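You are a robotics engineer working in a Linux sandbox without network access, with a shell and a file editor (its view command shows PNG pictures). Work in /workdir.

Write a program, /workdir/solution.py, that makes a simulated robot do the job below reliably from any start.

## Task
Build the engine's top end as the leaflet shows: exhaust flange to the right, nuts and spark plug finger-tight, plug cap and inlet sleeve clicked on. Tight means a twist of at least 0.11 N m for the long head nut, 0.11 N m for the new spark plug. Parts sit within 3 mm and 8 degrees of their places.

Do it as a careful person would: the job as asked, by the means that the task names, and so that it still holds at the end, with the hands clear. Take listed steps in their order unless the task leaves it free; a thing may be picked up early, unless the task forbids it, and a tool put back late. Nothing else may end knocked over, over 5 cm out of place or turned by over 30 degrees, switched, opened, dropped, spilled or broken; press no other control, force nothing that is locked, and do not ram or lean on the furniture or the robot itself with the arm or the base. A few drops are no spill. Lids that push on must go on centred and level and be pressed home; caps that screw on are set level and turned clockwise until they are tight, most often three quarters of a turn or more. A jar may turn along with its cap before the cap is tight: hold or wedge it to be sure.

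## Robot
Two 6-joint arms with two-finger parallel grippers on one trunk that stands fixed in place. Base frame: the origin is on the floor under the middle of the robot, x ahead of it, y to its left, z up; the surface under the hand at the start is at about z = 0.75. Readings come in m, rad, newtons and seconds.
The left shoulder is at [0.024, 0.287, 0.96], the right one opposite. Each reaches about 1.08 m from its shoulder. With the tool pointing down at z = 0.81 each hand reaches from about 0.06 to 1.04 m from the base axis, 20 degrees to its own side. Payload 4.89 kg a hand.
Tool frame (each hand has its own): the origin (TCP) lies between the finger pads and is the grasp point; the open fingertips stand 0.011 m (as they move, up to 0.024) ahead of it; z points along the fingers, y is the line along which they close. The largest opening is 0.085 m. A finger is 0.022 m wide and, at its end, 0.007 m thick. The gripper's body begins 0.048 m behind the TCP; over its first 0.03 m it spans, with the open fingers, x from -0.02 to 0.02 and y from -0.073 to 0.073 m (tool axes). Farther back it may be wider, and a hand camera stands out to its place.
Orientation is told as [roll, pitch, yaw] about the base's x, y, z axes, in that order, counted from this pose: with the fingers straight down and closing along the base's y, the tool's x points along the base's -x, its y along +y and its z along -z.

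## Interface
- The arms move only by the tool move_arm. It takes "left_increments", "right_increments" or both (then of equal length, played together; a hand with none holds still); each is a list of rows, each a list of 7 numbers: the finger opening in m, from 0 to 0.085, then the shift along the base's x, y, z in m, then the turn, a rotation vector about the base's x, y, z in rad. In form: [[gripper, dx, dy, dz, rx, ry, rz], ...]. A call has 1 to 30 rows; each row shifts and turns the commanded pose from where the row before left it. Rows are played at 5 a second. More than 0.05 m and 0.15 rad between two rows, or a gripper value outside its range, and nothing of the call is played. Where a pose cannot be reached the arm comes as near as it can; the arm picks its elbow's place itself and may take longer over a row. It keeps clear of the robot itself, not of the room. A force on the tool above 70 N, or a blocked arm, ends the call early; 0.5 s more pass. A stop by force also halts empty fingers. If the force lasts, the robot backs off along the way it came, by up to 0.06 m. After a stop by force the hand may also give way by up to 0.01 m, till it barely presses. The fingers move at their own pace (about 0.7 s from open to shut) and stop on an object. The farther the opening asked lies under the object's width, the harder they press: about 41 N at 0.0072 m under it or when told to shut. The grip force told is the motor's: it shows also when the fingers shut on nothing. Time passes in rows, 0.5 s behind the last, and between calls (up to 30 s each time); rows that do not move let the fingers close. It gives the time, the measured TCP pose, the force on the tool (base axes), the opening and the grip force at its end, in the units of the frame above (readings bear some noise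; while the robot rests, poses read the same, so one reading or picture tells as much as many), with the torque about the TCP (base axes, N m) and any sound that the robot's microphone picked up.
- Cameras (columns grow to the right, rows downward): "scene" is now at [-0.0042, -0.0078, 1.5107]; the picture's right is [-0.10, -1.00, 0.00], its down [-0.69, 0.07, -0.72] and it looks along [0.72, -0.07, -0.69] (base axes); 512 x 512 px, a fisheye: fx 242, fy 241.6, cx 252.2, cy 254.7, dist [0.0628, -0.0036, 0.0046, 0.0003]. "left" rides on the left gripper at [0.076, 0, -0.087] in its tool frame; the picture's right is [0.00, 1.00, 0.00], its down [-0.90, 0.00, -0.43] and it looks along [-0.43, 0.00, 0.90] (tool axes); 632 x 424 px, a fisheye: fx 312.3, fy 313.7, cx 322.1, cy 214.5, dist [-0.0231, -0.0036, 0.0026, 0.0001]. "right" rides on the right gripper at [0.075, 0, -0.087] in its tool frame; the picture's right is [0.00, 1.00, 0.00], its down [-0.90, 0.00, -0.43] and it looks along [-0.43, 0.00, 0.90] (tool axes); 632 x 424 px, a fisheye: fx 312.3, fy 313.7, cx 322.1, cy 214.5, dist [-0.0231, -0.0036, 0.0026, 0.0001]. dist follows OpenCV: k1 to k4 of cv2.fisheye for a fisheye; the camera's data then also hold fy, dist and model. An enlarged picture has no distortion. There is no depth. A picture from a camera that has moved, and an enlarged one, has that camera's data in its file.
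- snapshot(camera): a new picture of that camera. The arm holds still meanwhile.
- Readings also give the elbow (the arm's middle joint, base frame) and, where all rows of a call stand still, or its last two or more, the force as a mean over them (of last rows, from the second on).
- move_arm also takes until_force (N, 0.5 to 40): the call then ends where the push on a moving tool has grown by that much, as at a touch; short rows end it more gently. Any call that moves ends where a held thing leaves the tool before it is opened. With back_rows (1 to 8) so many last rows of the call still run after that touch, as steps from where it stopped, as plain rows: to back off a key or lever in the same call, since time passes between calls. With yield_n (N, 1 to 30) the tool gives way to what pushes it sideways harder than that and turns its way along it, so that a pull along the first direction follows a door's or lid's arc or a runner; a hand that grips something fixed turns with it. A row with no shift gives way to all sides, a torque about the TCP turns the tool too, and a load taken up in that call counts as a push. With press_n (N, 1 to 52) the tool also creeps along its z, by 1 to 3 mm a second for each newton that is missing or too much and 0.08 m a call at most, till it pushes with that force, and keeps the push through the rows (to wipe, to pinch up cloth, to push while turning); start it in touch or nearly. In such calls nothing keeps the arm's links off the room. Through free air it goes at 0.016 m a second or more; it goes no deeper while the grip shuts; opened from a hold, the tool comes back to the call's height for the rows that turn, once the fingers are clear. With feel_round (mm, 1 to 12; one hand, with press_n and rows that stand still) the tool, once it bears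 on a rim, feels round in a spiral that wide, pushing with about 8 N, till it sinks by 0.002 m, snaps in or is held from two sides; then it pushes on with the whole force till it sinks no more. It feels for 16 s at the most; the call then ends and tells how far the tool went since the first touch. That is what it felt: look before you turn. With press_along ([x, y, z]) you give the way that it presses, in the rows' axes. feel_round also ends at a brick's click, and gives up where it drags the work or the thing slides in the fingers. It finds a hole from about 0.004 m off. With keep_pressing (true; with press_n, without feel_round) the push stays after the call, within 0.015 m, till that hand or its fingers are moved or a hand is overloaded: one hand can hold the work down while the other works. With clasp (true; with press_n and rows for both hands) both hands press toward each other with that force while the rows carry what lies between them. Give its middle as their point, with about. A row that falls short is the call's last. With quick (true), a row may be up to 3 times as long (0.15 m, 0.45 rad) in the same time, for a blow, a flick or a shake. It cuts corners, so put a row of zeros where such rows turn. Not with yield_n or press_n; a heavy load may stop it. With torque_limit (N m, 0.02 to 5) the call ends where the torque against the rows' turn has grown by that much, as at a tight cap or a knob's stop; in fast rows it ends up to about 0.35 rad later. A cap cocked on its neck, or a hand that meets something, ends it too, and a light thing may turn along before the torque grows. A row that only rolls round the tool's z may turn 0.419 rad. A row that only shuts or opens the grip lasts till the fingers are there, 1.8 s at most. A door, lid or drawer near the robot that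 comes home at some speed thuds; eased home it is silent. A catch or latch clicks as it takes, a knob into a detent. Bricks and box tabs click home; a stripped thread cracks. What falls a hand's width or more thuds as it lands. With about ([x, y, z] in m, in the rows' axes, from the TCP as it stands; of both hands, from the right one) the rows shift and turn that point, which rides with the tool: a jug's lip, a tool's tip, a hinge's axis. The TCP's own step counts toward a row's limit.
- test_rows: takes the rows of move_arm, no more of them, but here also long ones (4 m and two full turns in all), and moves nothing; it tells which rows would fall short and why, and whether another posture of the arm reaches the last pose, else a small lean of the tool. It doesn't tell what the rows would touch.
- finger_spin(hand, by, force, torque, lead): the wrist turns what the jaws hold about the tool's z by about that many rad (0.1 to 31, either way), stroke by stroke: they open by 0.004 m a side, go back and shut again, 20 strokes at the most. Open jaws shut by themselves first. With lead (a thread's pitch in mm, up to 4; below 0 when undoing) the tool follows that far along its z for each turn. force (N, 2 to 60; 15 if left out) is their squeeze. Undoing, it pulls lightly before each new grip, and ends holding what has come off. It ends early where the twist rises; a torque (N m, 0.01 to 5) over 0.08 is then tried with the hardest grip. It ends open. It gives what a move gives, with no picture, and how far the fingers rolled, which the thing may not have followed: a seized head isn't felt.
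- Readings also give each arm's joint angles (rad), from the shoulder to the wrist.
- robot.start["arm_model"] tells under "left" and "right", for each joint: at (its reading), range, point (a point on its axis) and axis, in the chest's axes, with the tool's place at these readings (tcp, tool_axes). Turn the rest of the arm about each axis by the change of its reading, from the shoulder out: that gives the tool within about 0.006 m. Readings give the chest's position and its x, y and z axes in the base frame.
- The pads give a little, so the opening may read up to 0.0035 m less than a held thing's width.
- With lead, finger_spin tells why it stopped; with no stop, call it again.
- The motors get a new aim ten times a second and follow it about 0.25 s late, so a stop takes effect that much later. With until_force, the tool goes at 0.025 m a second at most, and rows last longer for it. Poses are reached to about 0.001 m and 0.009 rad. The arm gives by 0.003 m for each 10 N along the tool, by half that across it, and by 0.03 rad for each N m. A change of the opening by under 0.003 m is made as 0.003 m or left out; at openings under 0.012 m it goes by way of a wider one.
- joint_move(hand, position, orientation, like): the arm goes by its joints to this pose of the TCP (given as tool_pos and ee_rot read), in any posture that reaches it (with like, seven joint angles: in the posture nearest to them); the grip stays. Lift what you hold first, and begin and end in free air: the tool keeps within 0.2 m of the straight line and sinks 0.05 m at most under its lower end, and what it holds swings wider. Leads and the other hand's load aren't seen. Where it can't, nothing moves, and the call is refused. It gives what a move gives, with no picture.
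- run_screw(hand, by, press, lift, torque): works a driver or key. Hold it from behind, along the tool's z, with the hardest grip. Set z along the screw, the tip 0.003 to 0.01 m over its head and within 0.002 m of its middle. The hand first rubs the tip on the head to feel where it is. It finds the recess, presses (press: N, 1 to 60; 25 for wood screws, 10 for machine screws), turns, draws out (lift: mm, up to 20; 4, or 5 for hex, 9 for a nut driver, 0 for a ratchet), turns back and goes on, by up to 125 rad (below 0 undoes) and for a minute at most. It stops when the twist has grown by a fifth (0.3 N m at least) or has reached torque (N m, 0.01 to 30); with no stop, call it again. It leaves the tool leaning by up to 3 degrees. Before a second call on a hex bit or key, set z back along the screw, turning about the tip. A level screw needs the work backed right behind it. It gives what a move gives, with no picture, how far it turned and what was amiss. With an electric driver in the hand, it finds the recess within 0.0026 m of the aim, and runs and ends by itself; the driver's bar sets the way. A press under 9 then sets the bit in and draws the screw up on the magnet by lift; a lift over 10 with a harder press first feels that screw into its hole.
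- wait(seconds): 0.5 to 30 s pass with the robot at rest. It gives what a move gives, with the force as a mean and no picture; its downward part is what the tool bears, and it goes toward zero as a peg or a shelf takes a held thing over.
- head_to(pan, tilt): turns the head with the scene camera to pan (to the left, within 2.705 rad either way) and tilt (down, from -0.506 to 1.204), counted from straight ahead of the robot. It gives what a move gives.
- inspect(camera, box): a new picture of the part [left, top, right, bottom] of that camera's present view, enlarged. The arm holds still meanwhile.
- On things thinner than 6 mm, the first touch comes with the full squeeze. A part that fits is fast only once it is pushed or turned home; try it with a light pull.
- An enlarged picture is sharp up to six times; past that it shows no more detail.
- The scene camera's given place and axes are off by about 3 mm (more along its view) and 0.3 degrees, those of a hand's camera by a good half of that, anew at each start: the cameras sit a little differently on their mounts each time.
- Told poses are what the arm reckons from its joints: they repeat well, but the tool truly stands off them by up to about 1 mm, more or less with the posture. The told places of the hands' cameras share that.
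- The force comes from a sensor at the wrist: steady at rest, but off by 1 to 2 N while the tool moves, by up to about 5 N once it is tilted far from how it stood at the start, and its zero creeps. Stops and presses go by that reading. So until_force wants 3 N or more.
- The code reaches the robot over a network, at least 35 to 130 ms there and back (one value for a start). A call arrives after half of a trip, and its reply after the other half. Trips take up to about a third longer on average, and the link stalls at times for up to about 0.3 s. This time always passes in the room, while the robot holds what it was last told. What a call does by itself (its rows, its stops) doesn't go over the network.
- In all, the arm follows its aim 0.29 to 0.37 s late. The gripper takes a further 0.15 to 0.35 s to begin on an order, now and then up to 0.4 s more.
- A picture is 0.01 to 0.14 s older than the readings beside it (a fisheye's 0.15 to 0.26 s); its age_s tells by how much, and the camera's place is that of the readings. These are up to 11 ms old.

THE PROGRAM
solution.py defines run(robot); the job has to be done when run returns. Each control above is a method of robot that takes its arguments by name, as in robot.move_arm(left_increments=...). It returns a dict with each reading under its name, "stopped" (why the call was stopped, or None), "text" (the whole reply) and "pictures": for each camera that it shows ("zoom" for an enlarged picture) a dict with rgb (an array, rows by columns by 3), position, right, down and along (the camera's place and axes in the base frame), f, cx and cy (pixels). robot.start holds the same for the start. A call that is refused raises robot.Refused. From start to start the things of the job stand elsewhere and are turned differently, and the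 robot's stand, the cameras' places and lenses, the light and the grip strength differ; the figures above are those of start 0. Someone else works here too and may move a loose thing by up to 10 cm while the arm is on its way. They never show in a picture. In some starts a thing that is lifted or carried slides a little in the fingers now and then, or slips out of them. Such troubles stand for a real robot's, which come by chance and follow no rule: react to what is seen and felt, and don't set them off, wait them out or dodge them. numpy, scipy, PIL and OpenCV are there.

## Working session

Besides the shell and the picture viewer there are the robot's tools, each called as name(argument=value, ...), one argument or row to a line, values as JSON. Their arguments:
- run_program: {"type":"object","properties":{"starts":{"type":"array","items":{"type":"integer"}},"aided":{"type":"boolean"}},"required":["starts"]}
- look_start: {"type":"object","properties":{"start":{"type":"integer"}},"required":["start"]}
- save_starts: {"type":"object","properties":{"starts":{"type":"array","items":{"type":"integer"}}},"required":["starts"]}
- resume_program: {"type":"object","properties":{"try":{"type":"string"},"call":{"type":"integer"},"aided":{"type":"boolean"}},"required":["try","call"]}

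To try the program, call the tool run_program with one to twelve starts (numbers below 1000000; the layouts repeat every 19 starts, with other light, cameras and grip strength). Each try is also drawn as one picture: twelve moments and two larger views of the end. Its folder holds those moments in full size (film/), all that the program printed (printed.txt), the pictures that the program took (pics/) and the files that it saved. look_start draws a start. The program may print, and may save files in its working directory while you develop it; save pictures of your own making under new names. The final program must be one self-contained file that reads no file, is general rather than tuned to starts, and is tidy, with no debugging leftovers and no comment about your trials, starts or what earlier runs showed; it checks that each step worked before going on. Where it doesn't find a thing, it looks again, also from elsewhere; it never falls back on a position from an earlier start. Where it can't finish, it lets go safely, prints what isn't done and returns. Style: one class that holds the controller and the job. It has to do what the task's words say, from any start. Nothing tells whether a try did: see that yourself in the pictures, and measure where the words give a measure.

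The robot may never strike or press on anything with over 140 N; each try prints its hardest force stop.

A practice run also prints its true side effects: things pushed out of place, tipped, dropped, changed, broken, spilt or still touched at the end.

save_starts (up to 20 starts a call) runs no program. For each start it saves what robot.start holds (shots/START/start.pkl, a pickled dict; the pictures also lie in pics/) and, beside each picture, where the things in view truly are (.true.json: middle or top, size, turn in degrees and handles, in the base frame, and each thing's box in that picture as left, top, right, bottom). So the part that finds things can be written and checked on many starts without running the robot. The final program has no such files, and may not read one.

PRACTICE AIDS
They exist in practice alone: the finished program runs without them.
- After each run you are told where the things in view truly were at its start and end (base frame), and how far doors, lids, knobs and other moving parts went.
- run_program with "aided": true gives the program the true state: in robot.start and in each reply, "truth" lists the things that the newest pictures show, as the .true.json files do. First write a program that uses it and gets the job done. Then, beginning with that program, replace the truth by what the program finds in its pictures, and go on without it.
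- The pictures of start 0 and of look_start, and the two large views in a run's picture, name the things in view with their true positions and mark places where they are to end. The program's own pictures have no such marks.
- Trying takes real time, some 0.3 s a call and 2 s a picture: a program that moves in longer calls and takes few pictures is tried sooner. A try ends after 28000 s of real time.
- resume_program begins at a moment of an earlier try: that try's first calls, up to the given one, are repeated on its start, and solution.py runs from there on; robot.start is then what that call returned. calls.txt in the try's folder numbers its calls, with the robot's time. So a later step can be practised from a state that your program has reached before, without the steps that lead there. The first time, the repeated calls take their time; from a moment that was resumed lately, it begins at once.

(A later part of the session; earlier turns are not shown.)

```bash
cd /workdir && ls -la . src dev && cat build.sh && wc -l src/*.py dev/*.py && cat dev/xbase.py dev/full.py dev/harness.py
```

```text
.:
total 144
drwxr-xr-x  9 agent agent  4096 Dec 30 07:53 .
drwxr-xr-x 22 root  root   4096 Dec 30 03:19 ..
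drwxr-xr-x  2 agent agent  4096 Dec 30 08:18 __pycache__
-rwxr-xr-x  1 agent agent   349 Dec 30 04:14 build.sh
drwxr-xr-x  3 agent agent  4096 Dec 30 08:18 dev
drwxr-xr-x  2 agent agent  4096 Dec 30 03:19 pics
drwxr-xr-x 28 agent agent  4096 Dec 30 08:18 runs
drwxr-xr-x 21 agent agent  4096 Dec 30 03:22 shots
-rw-r--r--  1 agent agent 93090 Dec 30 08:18 solution.py
drwxr-xr-x  2 agent agent  4096 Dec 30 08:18 src
drwxr-xr-x  3 agent agent  4096 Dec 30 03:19 start0
-rw-r--r--  1 agent agent   605 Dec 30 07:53 truth.py

dev:
total 152
drwxr-xr-x 3 agent agent 4096 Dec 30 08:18 .
drwxr-xr-x 9 agent agent 4096 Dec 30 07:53 ..
drwxr-xr-x 2 agent agent 4096 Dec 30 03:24 __pycache__
-rw-r--r-- 1 agent agent  649 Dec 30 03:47 c1.py
-rw-r--r-- 1 agent agent 1584 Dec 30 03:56 c2.py
-rw-r--r-- 1 agent agent 1199 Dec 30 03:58 c3.py
-rw-r--r-- 1 agent agent  464 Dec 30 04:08 c4.py
-rw-r--r-- 1 agent agent  807 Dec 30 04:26 d1.py
-rw-r--r-- 1 agent agent 2406 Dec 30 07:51 d2.py
-rw-r--r-- 1 agent agent 1335 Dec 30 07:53 d3.py
-rw-r--r-- 1 agent agent 1306 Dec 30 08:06 d4.py
-rw-r--r-- 1 agent agent  466 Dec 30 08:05 d5.py
-rw-r--r-- 1 agent agent   37 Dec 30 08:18 full.py
-rw-r--r-- 1 agent agent  937 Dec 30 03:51 harness.py
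-rw-r--r-- 1 agent agent 1203 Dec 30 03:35 m2.py
-rw-r--r-- 1 agent agent  363 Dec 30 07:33 m3.py
-rw-r--r-- 1 agent agent 1901 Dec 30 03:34 m_engine.py
-rw-r--r-- 1 agent agent 2265 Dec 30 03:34 m_parts.py
-rw-r--r-- 1 agent agent 1290 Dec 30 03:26 meas.py
-rw-r--r-- 1 agent agent 1732 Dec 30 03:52 mock.py
-rw-r--r-- 1 agent agent  759 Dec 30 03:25 mont.py
-rw-r--r-- 1 agent agent  655 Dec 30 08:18 ov.py
-rw-r--r-- 1 agent agent 2224 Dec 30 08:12 p1.py
-rw-r--r-- 1 agent agent  289 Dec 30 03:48 runmock.py
-rw-r--r-- 1 agent agent 2196 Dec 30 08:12 show.py
-rw-r--r-- 1 agent agent  443 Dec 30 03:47 t.py
-rw-r--r-- 1 agent agent 7219 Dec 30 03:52 x1.py
-rw-r--r-- 1 agent agent 7725 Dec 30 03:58 x2.py
-rw-r--r-- 1 agent agent 6278 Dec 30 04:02 x3.py
-rw-r--r-- 1 agent agent  196 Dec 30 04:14 x4.py
-rw-r--r-- 1 agent agent  989 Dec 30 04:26 x5.py
-rw-r--r-- 1 agent agent 1917 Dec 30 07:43 x6.py
-rw-r--r-- 1 agent agent 5120 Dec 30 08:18 xbase.py
-rw-r--r-- 1 agent agent 3488 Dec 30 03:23 xlib.py

src:
total 116
drwxr-xr-x 2 agent agent  4096 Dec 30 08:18 .
drwxr-xr-x 9 agent agent  4096 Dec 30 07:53 ..
-rw-r--r-- 1 agent agent  1028 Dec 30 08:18 0_head.py
-rw-r--r-- 1 agent agent 10802 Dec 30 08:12 a_geo.py
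-rw-r--r-- 1 agent agent  3824 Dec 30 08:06 b_space.py
-rw-r--r-- 1 agent agent 14460 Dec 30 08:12 c1_kinds.py
-rw-r--r-- 1 agent agent 10124 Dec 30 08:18 c2_find.py
-rw-r--r-- 1 agent agent 13543 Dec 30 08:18 d_control.py
-rw-r--r-- 1 agent agent  4157 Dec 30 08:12 e1_station.py
-rw-r--r-- 1 agent agent  4277 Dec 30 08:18 e2_survey.py
-rw-r--r-- 1 agent agent  5972 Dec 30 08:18 f_plan.py
-rw-r--r-- 1 agent agent  7791 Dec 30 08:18 g_handle.py
-rw-r--r-- 1 agent agent 11018 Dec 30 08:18 h_fit.py
#!/bin/bash
# build.sh            -> final solution.py
# build.sh dev/x.py   -> solution.py = sources + dev harness + xbase + x.py
cd /workdir
cat src/*.py > /tmp/core.py
if [ -n "$1" ]; then cat /tmp/core.py dev/harness.py dev/xbase.py "$1" > solution.py; else cp /tmp/core.py solution.py; fi
python3 -m py_compile solution.py && wc -l solution.py
    40 src/0_head.py
   238 src/a_geo.py
    80 src/b_space.py
   279 src/c1_kinds.py
   166 src/c2_find.py
   264 src/d_control.py
    75 src/e1_station.py
    68 src/e2_survey.py
    95 src/f_plan.py
   156 src/g_handle.py
   204 src/h_fit.py
    13 dev/c1.py
    28 dev/c2.py
    19 dev/c3.py
     8 dev/c4.py
    10 dev/d1.py
    35 dev/d2.py
    20 dev/d3.py
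    19 dev/d4.py
     8 dev/d5.py
     2 dev/full.py
    13 dev/harness.py
    16 dev/m2.py
     5 dev/m3.py
    33 dev/m_engine.py
    26 dev/m_parts.py
    23 dev/meas.py
    30 dev/mock.py
    15 dev/mont.py
    12 dev/ov.py
    35 dev/p1.py
     5 dev/runmock.py
    38 dev/show.py
     7 dev/t.py
    99 dev/x1.py
   105 dev/x2.py
    82 dev/x3.py
     5 dev/x4.py
    17 dev/x5.py
    32 dev/x6.py
    71 dev/xbase.py
    67 dev/xlib.py
  2563 total
sys.path.insert(0,'/workdir')
import traceback
_fit_part=fit_part
LOG=SimpleNamespace(n=0,tag='')
def fit_part(sort,pose,views,spread,axes=np.eye(3),screens=()):
    p,q=_fit_part(sort,pose,views,spread,axes,screens); v=views[-1]; LOG.n+=1
    name=f"{LOG.n:03d}_{sort.name.split()[-1]}_{sys._getframe(1).f_code.co_name}"
    print(f"    fit {name} q {q:.2f} d {np.round(axes.T@(middle_of(sort,p)-middle_of(sort,pose))*1000,1)} t {np.round(np.degrees(axes.T@turn_between(pose[:3,:3],p[:3,:3])),1)}")
    if not hasattr(v,'name'): v.name=name; dumpview(v,name)
    pickle.dump(dict(view=v.name,views=[getattr(w,'name',None) for w in views],kind=sort.name,start=pose,end=p,spread=spread,axes=axes,screens=list(screens),q=q),open(name+'.fit','wb'))
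    return p,q
class Spy:
    def __init__(s,robot): s._r=robot; s.start=robot.start; s.Refused=robot.Refused; s.n=0
    def __getattr__(s,name):
        f=getattr(s._r,name)
        def g(**k):
            s.n+=1; r=f(**k)
            if name=='finger_spin': s.owner.reading=r; s.owner.say(k['hand'],'spin')
            return r
        return g
BY={k.name:k for k in KINDS}
class X(TopEndBuilder):
    def __init__(s,robot,state=None):
        robot=Spy(robot); robot.owner=s
        if not state: return super().__init__(robot)
        st=pickle.load(open(state,'rb')); robot.n=st.pop('calls'); s.__dict__.update(st); s.robot=robot; s.reading=robot.start; s.mishaps=[]
        for p in s.loose+s.fitted+[a.held for a in s.arms.values() if a.held]: p.kind=BY[p.kind]
        for p in s.loose: p.pattern=None if p.pattern is None else PART_LOOKS[p.pattern]
    def save(s,name):
        st={k:v for k,v in s.__dict__.items() if k not in('robot','reading','mishaps')}; st['calls']=s.robot.n
        cp=lambda p:SimpleNamespace(**{**vars(p),'kind':p.kind.name})
        st['loose']=[cp(p) for p in s.loose]; st['fitted']=[cp(p) for p in s.fitted]
        for p in st['loose']: p.views=[]; p.pattern=None if p.pattern is None else [q is p.pattern for q in PART_LOOKS].index(True)
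        st['arms']={h:SimpleNamespace(**{**vars(a),'held':a.held and cp(a.held)}) for h,a in s.arms.items()}
        pickle.dump(st,open(name+'.state','wb')); print('STATE',name,'call',s.robot.n,'clock',s.reading['clock'])
    def mm(s,p): return np.round((np.asarray(p)-s.engine[:3,3])*1000,1)
    def say(s,hand,what):
        r=s.reading; t=s.tool(hand); a=s.arms[hand]
        txt=' | '.join(l.split(';')[0] for l in r.get('text','').split('\n') if not l.startswith(('left','right','clock','chest','head'))).replace('the force on the tool changed by as much as was asked','FORCE')
        part=f" part {s.mm((t@a.held.grip)[:3,3])}" if a.held else ''
        print(f"{r['clock']:6.1f} #{s.robot.n} {hand[0]} {what}: tcp {s.mm(t[:3,3])}{part} F {np.round(s.force(hand),1)} gap {s.gap(hand)*1000:.1f}/{r[hand+'_finger_force']} {txt}")
    def play(s,hand,poses,**o):
        r=super().play(hand,poses,**o)
        if o or r or 'sound' in s.reading['text']: s.say(hand,' '.join(f'{k}={v}' for k,v in o.items() if k!='press_along'))
        return r
    def set_jaws(s,hand,o): super().set_jaws(hand,o); s.say(hand,f'jaws {o*1000:.1f}')
    def settle(s,hand,g): super().settle(hand,g); s.say(hand,f'settled {np.round((s.tool(hand)-g)[:3,3]*1000,1)}')
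    def shot(s,hand,point,radius,name):
        v=s.look(hand,np.array(point),radius); LOG.n+=1; dumpview(v,f'{LOG.n:03d}_{name}'); return v
    def travel(s,hand,goal):
        try: super().travel(hand,goal)
        except Setback as e:
            if 'no clear' in str(e): print('TRAVEL FAIL',why(s,hand,s.arms[hand].aim),'->',why(s,hand,goal))
            raise
    def take_stock(s,view,centre,reach,sought=(),lenience=1.0):
        old=list(s.loose); super().take_stock(view,centre,reach,sought,lenience); LOG.n+=1
        dumpview(view,f'{LOG.n:03d}_stock',aim=centre,engine=s.engine,sheet=s.sheet)
        mid=lambda p:middle_of(p.kind,p.pose)
        d=lambda p:f"{p.kind.name.split()[-1]}{'L'*is_lying(p.pose)}{s.mm(mid(p))[:2].round().astype(int).tolist()}{p.score:.1f}"
        new=lambda A,B:[d(p) for p in A if not any(q.kind is p.kind and np.linalg.norm(mid(p)-mid(q))<.006 for q in B)]
        print(f"    stock {LOG.n:03d} at {s.mm(centre)[:2].round()} +",*new(s.loose,old),'-',*new(old,s.loose))
    def pick(s,m):
        print(f"  pick {m.part.kind.name} {m.hand} at {s.mm(middle_of(m.part.kind,m.start))} lean {np.degrees(angle_between((m.start@m.grip.tool)[:3,2],-UP)):.0f} w {m.grip.width*1000:.0f}/{m.opening*1000:.0f} cost {m.cost:.1f} ->",'seat' if m.fits else (s.mm(m.goal[:3,3]),'L'*is_lying(m.goal)))
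        super().pick(m)
    def find_in_seat(s,hand,seat):
        f=super().find_in_seat(hand,seat)
        print('  SEAT',seat.kind.name,None if f is None else (np.round((f-seat.pose)[:3,3]*1000,1),round(np.degrees(angle_between(f[:3,2],UP)),1))); return f
    def install(s,seat):
        s.save(f'n{len(s.fitted)}'); print('=====',len(s.fitted),seat.kind.name); super().install(seat)
    def calibrate(s,hand):
        q=super().calibrate(hand); print('cal',hand,round(q,2),s.arms[hand].engine[:3,3]); return q
def run(robot):
    X(robot).build()


# ======================================================================= DEV
import pickle, time, sys, os
np.set_printoptions(precision=4,suppress=True,linewidth=170)
exec(open('/workdir/dev/show.py').read())
def why(b,hand,pose,opening=None,boxes=None):
    a=b.arms[hand]; B=boxes or b.obstacles(); L=b.arm_balls(hand,pose)
    if L is None: return f'unreachable spare {b.spare_reach(hand,pose):.3f} roll {b.roll(hand,pose):.2f}'
    hb=hand_balls(a.opening if opening is None else opening); n=len(hb)
    if a.held: hb=np.vstack([hb,load_balls(a.held)])
    balls=np.vstack([L,np.column_stack([carry(pose,hb[:,:3]),hb[:,3]])]); D=box_distances(balls[:,:3],B)-balls[:,3:]; i,j=np.unravel_index(D.argmin(),D.shape)
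    return f'room {D.min()*1000:.1f} ball {"arm%d"%i if i<len(L) else ("hand" if i-len(L)<n else "load",np.round(hb[i-len(L)]*1000))} box {j} at {np.round((B[j][0]-b.engine[:3,3])*1000)} half {np.round(B[j][2]*1000)}'
```

```bash
cd /workdir && cat src/0_head.py src/c1_kinds.py
```

```text
"""Builds the top end of the engine with two arms, guided by the cameras and by touch.

Every part has an edge model. A part is found by matching its model in a plan view, measured by
fitting the model to close pictures, measured again in the fingers, put in its place under a force
guard, and looked at once more before the next step. Lengths are metres; MM marks millimetres.
"""
import itertools
from types import SimpleNamespace

import cv2
import numpy as np
from scipy.spatial.transform import Rotation

MM = 0.001
UP = np.array([0.0, 0.0, 1.0])
HANDS = ("left", "right")
BENCH_HEIGHT = 0.75
WIDE_OPEN = 0.085
ROLL_LIMIT = 2.95
FAINT_EDGE = 0.02
EDGE_NOISE = 0.5 * MM
FAIR_FIT = 0.3
GOOD_FIT = 0.55
QUARTERS = [(1, 1), (-1, 1), (-1, -1), (1, -1)]
PICK_PLAY = 9 * MM
RELEASE_PLAY = 5 * MM
HOVER = 22 * MM
THREAD_PITCH = 1.25
FINGER_TIGHT = 0.2
ATTEMPTS = 8


class Setback(Exception):
    """A step went wrong in a way that another attempt may put right."""


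class Unfinished(Exception):
    """The job cannot go on."""




# ---------------------------------------------------------------- the parts, in millimetres
# A shape gives its edges as seen from an eye, tells which points lie inside it, and lists the
# boxes (low corner, high corner, rounding) that it fills.

def square(half):
    return [(a * half, b * half) for a, b in QUARTERS]


def hexagon(flat):
    return [flat / np.cos(np.pi / 6) * heading(np.pi / 6 + k * np.pi / 3)[:2] for k in range(6)]


def stud_holes(radius, z, shade=0):
    return np.vstack([ring(radius, z, x, y, shade, 16) for x, y in square(32.5)])


def post(radius, low, high, x=0.0, y=0.0):
    return (x - radius, y - radius, low), (x + radius, y + radius, high), radius


def slab(half, low, high):
    return (-half, -half, low), (half, half, high), 10


def turned_shape(sections, bore=0.0, depth=np.inf):
    """Sections (top, radius, is a hexagon) stacked along z, bored from the bottom to a depth."""
    tops = np.array([section[0] for section in sections], float)
    height = tops[-1]

    def edges(eye):
        found = [ring(bore, z) for z in (0, height) if bore and z < depth]
        for low, (high, radius, six) in zip([0, *tops], sections):
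            count = int(2 + (high - low) / 1.5)
            if six:
                found += [outline(hexagon(radius), z, count=5) for z in (low, high)]
                found += [line([*corner, low], [*corner, high], count=count) for corner in hexagon(radius)]
            else:
                found += [ring(radius, z, count=int(16 + 2 * radius)) for z in (low, high)]
                found += [flanks(eye, radius, low, high, count=count)]
        return np.vstack(found)

    def inside(points):
        radius, six = np.array(sections, float)[np.minimum(np.searchsorted(tops, points[:, 2]), len(tops) - 1), 1:].T
        out = np.hypot(points[:, 0], points[:, 1])
        flat = abs(points @ np.transpose([heading(k * np.pi / 3) for k in range(3)])).max(1)
        return ((np.where(six, flat, out) < radius - 0.15) & (abs(points[:, 2] - height / 2) < height / 2 - 0.15)
                & ((out > bore + 0.15) | (points[:, 2] > depth) | (bore == 0)))

    return dict(edges=edges, inside=inside, solids=[post(radius * (1.155 if six else 1), low, high)
                                                    for low, (high, radius, six) in zip([0, *tops], sections)])


def dowel_shape():
    """The dowel mirrors its surroundings, so from near its axis only the nearer end shows."""
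    tube = turned_shape([(16, 5.6, False)], 4.4)

    def edges(eye):
        if abs(unit(eye)[2]) < 0.75:
            return tube["edges"](eye)
        return np.vstack([ring(radius, 16.0 * (eye[2] > 0), shade=shade) for radius, shade in ((4.4, 0), (5.6, 0))])

    return {**tube, "edges": edges}


def gasket_shape(bore, hole):
    found = np.vstack([outline(square(45), 1.5, count=20, trim=12), ring(bore, 1.5, count=64), stud_holes(hole, 1.5)])
    return dict(edges=lambda eye: found, inside=lambda points: points[:, 2] < 0, solids=[slab(45, 0, 1.5)])


def barrel_shape():
    found = np.vstack([outline(square(45), 70, -1, 20, trim=12), ring(28.5, 69, shade=1, count=64), stud_holes(6.05, 70, 1)])
    return dict(edges=lambda eye: found, inside=lambda points: points[:, 2] < 0,
                solids=[slab(52, 0, 65), slab(45, 0, 70), ((40, -18, 15), (66, 18, 52), 0)])


def head_shape():
    fins = [(x, y, 16.5) for x in (-15, -7.5, 0, 7.5, 15) for y in (-33.5, 33.5)]
    fins += [(side * x, 0, 15.3) for x in (20, 27.3, 34.6, 42, 49.3) for side in (-1, 1)]
    found = np.vstack([outline(square(52), 12, count=20, trim=15), stud_holes(4.6, 15, 1), stud_holes(10.2, 15),
                       ring(7.4, 18, shade=1), ring(12.7, 18),
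                       *[line([x + side * 1.2, y - half, 30], [x + side * 1.2, y + half, 30], count=3)
                         for x, y, half in fins for side in (-1, 1)]])
    middle, half = np.array([(x, y) for x, y, _ in fins]), np.array([(1.1, half) for _, _, half in fins])

    def inside(points):
        return (points[:, 2] < 29.8) & (abs(points[:, None, :2] - middle) < half).all(-1).any(-1)

    groups = [((x - wide, y - long, 0), (x + wide, y + long, 30), 0) for side in (-1, 1)
              for x, y, wide, long in ((0, side * 33.5, 16.2, 16.5), (side * 34.65, 0, 15.85, 15.3))]
    return dict(edges=lambda eye: found, inside=inside, solids=[slab(52, 0, 11.5), *groups])


def engine_shape():
    fixed = np.vstack([outline([(77.8, 95.7), (-107.6, 95.7), (-107.6, -95.7), (77.8, -95.7)], 3.6, count=24),
                       outline(square(46), 48, -1, 16, trim=12), ring(25.65, 110, shade=-1, count=48),
                       ring(11.1, 53.4, -82, shade=1), ring(13.6, 53.4, -82), stud_holes(3, 153)])

    def inside(points):
        x, y, z = points.T
        return ((np.hypot(x, y) < 26) & (z < 109)) | ((abs(x) < 60) & (abs(y) < 50) & (z < 40)) | (
            (np.hypot(x + 82, y) < 17) & (z < 50))

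    solids = [((-108, -96, 0), (78, 96, 3.6), 0), ((-57, -86, 0), (-34, 86, 17), 0), ((34, -86, 0), (57, 86, 17), 0),
              ((-102, -22, 0), (0, 22, 42), 0), ((-65, -55, 0), (65, 55, 36), 0), slab(46, 0, 48),
              post(13.6, 0, 53.4, -82), post(27.5, 0, 110), *[post(4, 0, 153, x, y) for x, y in square(32.5)]]
    return dict(edges=lambda eye: np.vstack([fixed, *[flanks(eye, 3.95, low, high, x, y, shade) for x, y in square(32.5)
                                                     for low, high, shade in ((100, 135, 1), (141, 151, 0))]]),
                inside=inside, solids=solids)


# ---------------------------------------------------------------- grips

def pinch(point, width, yaw=0.0, lean=0.0, cant=0.0, cost=0.0):
    """A grip: the tool in the part's frame, with the middle of the fingertips at a point."""
    tips = downward(np.array(point) * MM, yaw, lean) @ frame(axes=turn([cant, 0, 0]))
    return SimpleNamespace(tool=tips @ frame([0, 0, -tip_reach(width * MM)]), width=width * MM, cost=cost + abs(lean) + abs(cant))


def top_grips(depth, width, yaws=(0.0,), x=0.0, y=0.0, leans=(0, -0.12, 0.12, -0.25, 0.25), cants=(0,), cost=0.0):
    """Grips from above whose lowest finger corner stands at the height depth."""
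    return [pinch((x, y, depth + 11 * abs(np.sin(lean))), width, yaw, lean, cant, cost)
            for yaw, lean, cant in itertools.product(yaws, leans, cants)]


def side_grips(along, width, lies_at, length):
    """Grips on a part that lies on its side. Those that lean towards its top can stand it up;
    the others, and those on its two ends, serve to take it out of a tight place."""
    def depth(slant):
        return min(lies_at - 0.9 - 11 * abs(np.sin(slant)), 7)

    grips = [pinch((-depth(slant), 0, along), width, np.pi, slant - np.pi / 2) for slant in (0.44, 0.52, 0.0, -0.3)]
    grips += [pinch((-2, 0, along), width, np.pi, -np.pi / 2, cost=0.3)]
    for side, aside in itertools.product((-1, 1), (0, -6, 6)):
        grip = pinch((aside, 0, -depth(0)), length, cost=2 + abs(aside) / 20)
        grip.tool = frame([0, 0, length / 2 * MM], np.array([[0, 0, 1], [side, 0, 0], [0, side, 0]])) @ grip.tool
        grips.append(grip)
    return grips


def web_grips(bore):
    inner = np.sqrt(bore ** 2 - 11 ** 2)
    return top_grips(-4, 45 - inner, SIDEWAYS, -(45 + inner) / 2, leans=(0, -0.15, 0.15), cants=(0, -0.11, 0.11, -0.2, 0.2))


def wall_grips():
    return [grip for k in range(4) for grip in
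            top_grips(61, 25.7, np.add(SIDEWAYS, k * np.pi / 2), *(39.15 * heading(k * np.pi / 2)[:2]))]


def kind(name, shape, grips, count=1, period=0.0, lies=None, reversible=False, squeeze=12.0):
    """A sort of part.

    It looks the same after a turn by period (0: any turn). If it can lie on its side, lies is: where
    along it to grip, its width there, and the height of its axis.
    """
    low, high = np.min([s[0] for s in shape["solids"]], 0) * MM, np.max([s[1] for s in shape["solids"]], 0) * MM
    return SimpleNamespace(name=name, grips=grips, count=count, period=period, reversible=reversible,
                           side_grips=lies and side_grips(*lies, high[2] / MM), lies_at=lies and lies[2] * MM, squeeze=squeeze * MM,
                           low=low, high=high, height=high[2], radius=np.hypot(high[0], high[2] / 2), **shape)


SIDEWAYS = (-np.pi / 2, np.pi / 2)
ENGINE = kind("engine", engine_shape(), [], period=2 * np.pi)
DOWEL = kind("hollow dowel", dowel_shape(), top_grips(2.5, 11.5, leans=(-0.45, -0.55)) + top_grips(5, 11.5, leans=[0], cost=1),
             2, lies=(11, 11.5, 5.75), reversible=True)
FOOT_GASKET = kind("green foot gasket", gasket_shape(29.3, 6.2), web_grips(29.3), period=np.pi / 2, squeeze=3)
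BARREL = kind("cylinder barrel", barrel_shape(), wall_grips(), period=2 * np.pi)
HEAD_GASKET = kind("copper head gasket", gasket_shape(28.8, 4.5), web_grips(28.8), period=np.pi / 2, squeeze=3)
HEAD = kind("cylinder head", head_shape(), top_grips(18, 32.4, SIDEWAYS, y=30) + top_grips(18, 30.6, (0, np.pi), x=31, cost=0.1),
            period=np.pi)
WASHER = kind("head washer", turned_shape([(2.4, 9.5, False)], 4.6),
              [pinch((7, 0, -1), 19, yaw, lean) for yaw in (0, np.pi) for lean in (0, -0.12, 0.12)], 4)
NUT = kind("long head nut", turned_shape([(24, 6.5, True)], 4.2), top_grips(14.5, 13, [np.pi / 2], leans=[0]),
           4, period=np.pi / 3, lies=(12, 15, 6.5), reversible=True)
PLUG = kind("new spark plug", turned_shape([(12, 7, False), (17, 10, False), (27, 10.5, True), (59, 5.9, False), (66, 3, False)]),
            top_grips(31, 11.8, [np.pi / 2], leans=[0]), period=np.pi / 3, lies=(42, 11.8, 10.5))
CAP = kind("red plug cap", turned_shape([(35, 10, False), (46, 5.5, False)], 6.3, 30), top_grips(14, 20), lies=(20, 20, 10), squeeze=8)
SLEEVE = kind("inlet sleeve", turned_shape([(32, 17.8, False)], 13.3), top_grips(12, 36), lies=(16, 36, 18.5), reversible=True, squeeze=8)
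KINDS = [DOWEL, FOOT_GASKET, BARREL, HEAD_GASKET, HEAD, WASHER, NUT, PLUG, CAP, SLEEVE]

# The bench, the walls, the shelves and the holders that are fixed beside the engine, in its frame.
GASKET_RACK = (-144, 290, 0), (85, 378, 3)
WASHER_RAIL = (-143, -156, 0), (35, -142, 12)
PLUG_BLOCK = (-134, -361, 0), (-94, -321, 20)
BENCH = (-192, -660, -50), (410, 452, 0)
HOLDERS = [GASKET_RACK, ((-144, 308, 0), (85, 316, 12)), ((-144, 352, 0), (85, 360, 12)),
           WASHER_RAIL, ((-143, -164, 0), (35, -134, 3)), PLUG_BLOCK]
WALLS = [((-600, -775, -750), (600, -675, 1500)), ((430, -700, -750), (530, 1200, 1500)), ((-35, 460, -750), (450, 1500, 1500))]


# ---------------------------------------------------------------- the leaflet

def step(sort, place, height, entry=153, let_go=None, yaw=0.0, finish="set", guide=ENGINE):
    """A part's seat in the engine's frame. Its bottom first meets its guide at the height entry,
    and the hand carries it down to the height let_go."""
    return SimpleNamespace(kind=sort, pose=upright(np.array([*place, height]) * MM, yaw), finish=finish, guide=guide,
                           entry=(entry - height) * MM, let_go=0.0 if let_go is None else (let_go - height) * MM)


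MIDDLE, STUDS = (0, 0), square(32.5)
LEAFLET = [step(DOWEL, STUDS[1], 48), step(DOWEL, STUDS[3], 48),
           step(FOOT_GASKET, MIDDLE, 48, let_go=116),
           step(BARREL, MIDDLE, 49.5, yaw=-np.pi / 2),
           step(HEAD_GASKET, MIDDLE, 119.5, let_go=125.5),
           step(HEAD, MIDDLE, 121, let_go=131, yaw=np.pi / 2),
           *[step(WASHER, stud, 136, let_go=148.5) for stud in STUDS],
           *[step(NUT, STUDS[k], 138.4, finish="screw") for k in (0, 2, 1, 3)],
           step(PLUG, MIDDLE, 127, entry=139, finish="screw", guide=HEAD),
           step(CAP, MIDDLE, 163, entry=193, finish="click", guide=PLUG),
           step(SLEEVE, (-82, 0), 42, entry=53.4, finish="click")]


# ---------------------------------------------------------------- measuring parts

def middle_of(sort, pose):
    return carry(pose, [0, 0, sort.height / 2])


def solids(sort, pose):
    return [box(pose, *solid) for solid in sort.solids]


def is_large(sort):
    return sort.high[0] > 0.04


def is_lying(pose):
    return abs(pose[2, 2]) < 0.7


def likenesses(sort, pose):
    """The poses in which a part looks as it does in this one."""
    if is_lying(pose):
        return [pose, pose @ frame([0, 0, sort.height], turn([np.pi, 0, 0]))][:1 + sort.reversible]
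    return [pose @ upright((0, 0, 0), yaw) for yaw in np.arange(0, 6.28, sort.period or np.pi / 12)]


def load_balls(held):
    """A held part as balls in the tool frame."""
    low, high = held.kind.low, held.kind.high
    radius = min(0.012, (high - low).min() / 2)
    lines = [np.linspace(a + radius, b - radius, int((b - a) / 0.02) + 2) for a, b in zip(low, high)]
    points = carry(held.grip, list(itertools.product(*lines)))
    return np.column_stack([points, np.full(len(points), radius)])


def seen_edges(sort, pose, view, screens=()):
    """A part's edges, in its own frame, that neither itself, the fingers nor other boxes hide."""
    eye = carry(inverse(pose), view.pose[:3, 3])
    edges = sort.edges(eye / MM) * [MM, MM, MM, 1, 1, 1, 1]
    edges = unhidden(edges, eye, lambda points: sort.inside(points / MM))
    return edges[~hidden(carry(pose, edges[:, :3]), view.pose[:3, 3], [*screens, *view.fingers])]


def nudged(pose, values, axes, pivot):
    """A pose shifted along and turned about the given axes, the turn being about pivot."""
    spin = turn(axes @ values[3:6])
    return frame(pivot + spin @ (pose[:3, 3] - pivot) + axes @ values[:3], spin @ pose[:3, :3])


def fit_part(sort, pose, views, spread, axes=np.eye(3), screens=()):
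    """The pose of a part that suits the pictures best, and how well. spread: three shifts, three turns."""
    spread = np.array(spread, float)
    for share in (1, 0.6, 0.3):
        seen = [(view, seen_edges(sort, pose, view, screens)) for view in views]
        seen = [(view, edges[in_picture(view, carry(pose, edges[:, :3]))]) for view, edges in seen]
        seen = [(view, edges) for view, edges in seen if len(edges) > 12]
        if not seen:
            return pose, 0.0
        start, pivot = pose, middle_of(sort, pose)

        def scene(values):
            return [(view, placed(nudged(start, values, axes, pivot), edges)) for view, edges in seen]

        values, quality = fit_edges(scene, share * spread, (0.7, 0.5, 0.4), sweep=share > 0.5)
        pose = nudged(start, values, axes, pivot)
    return pose, quality
```

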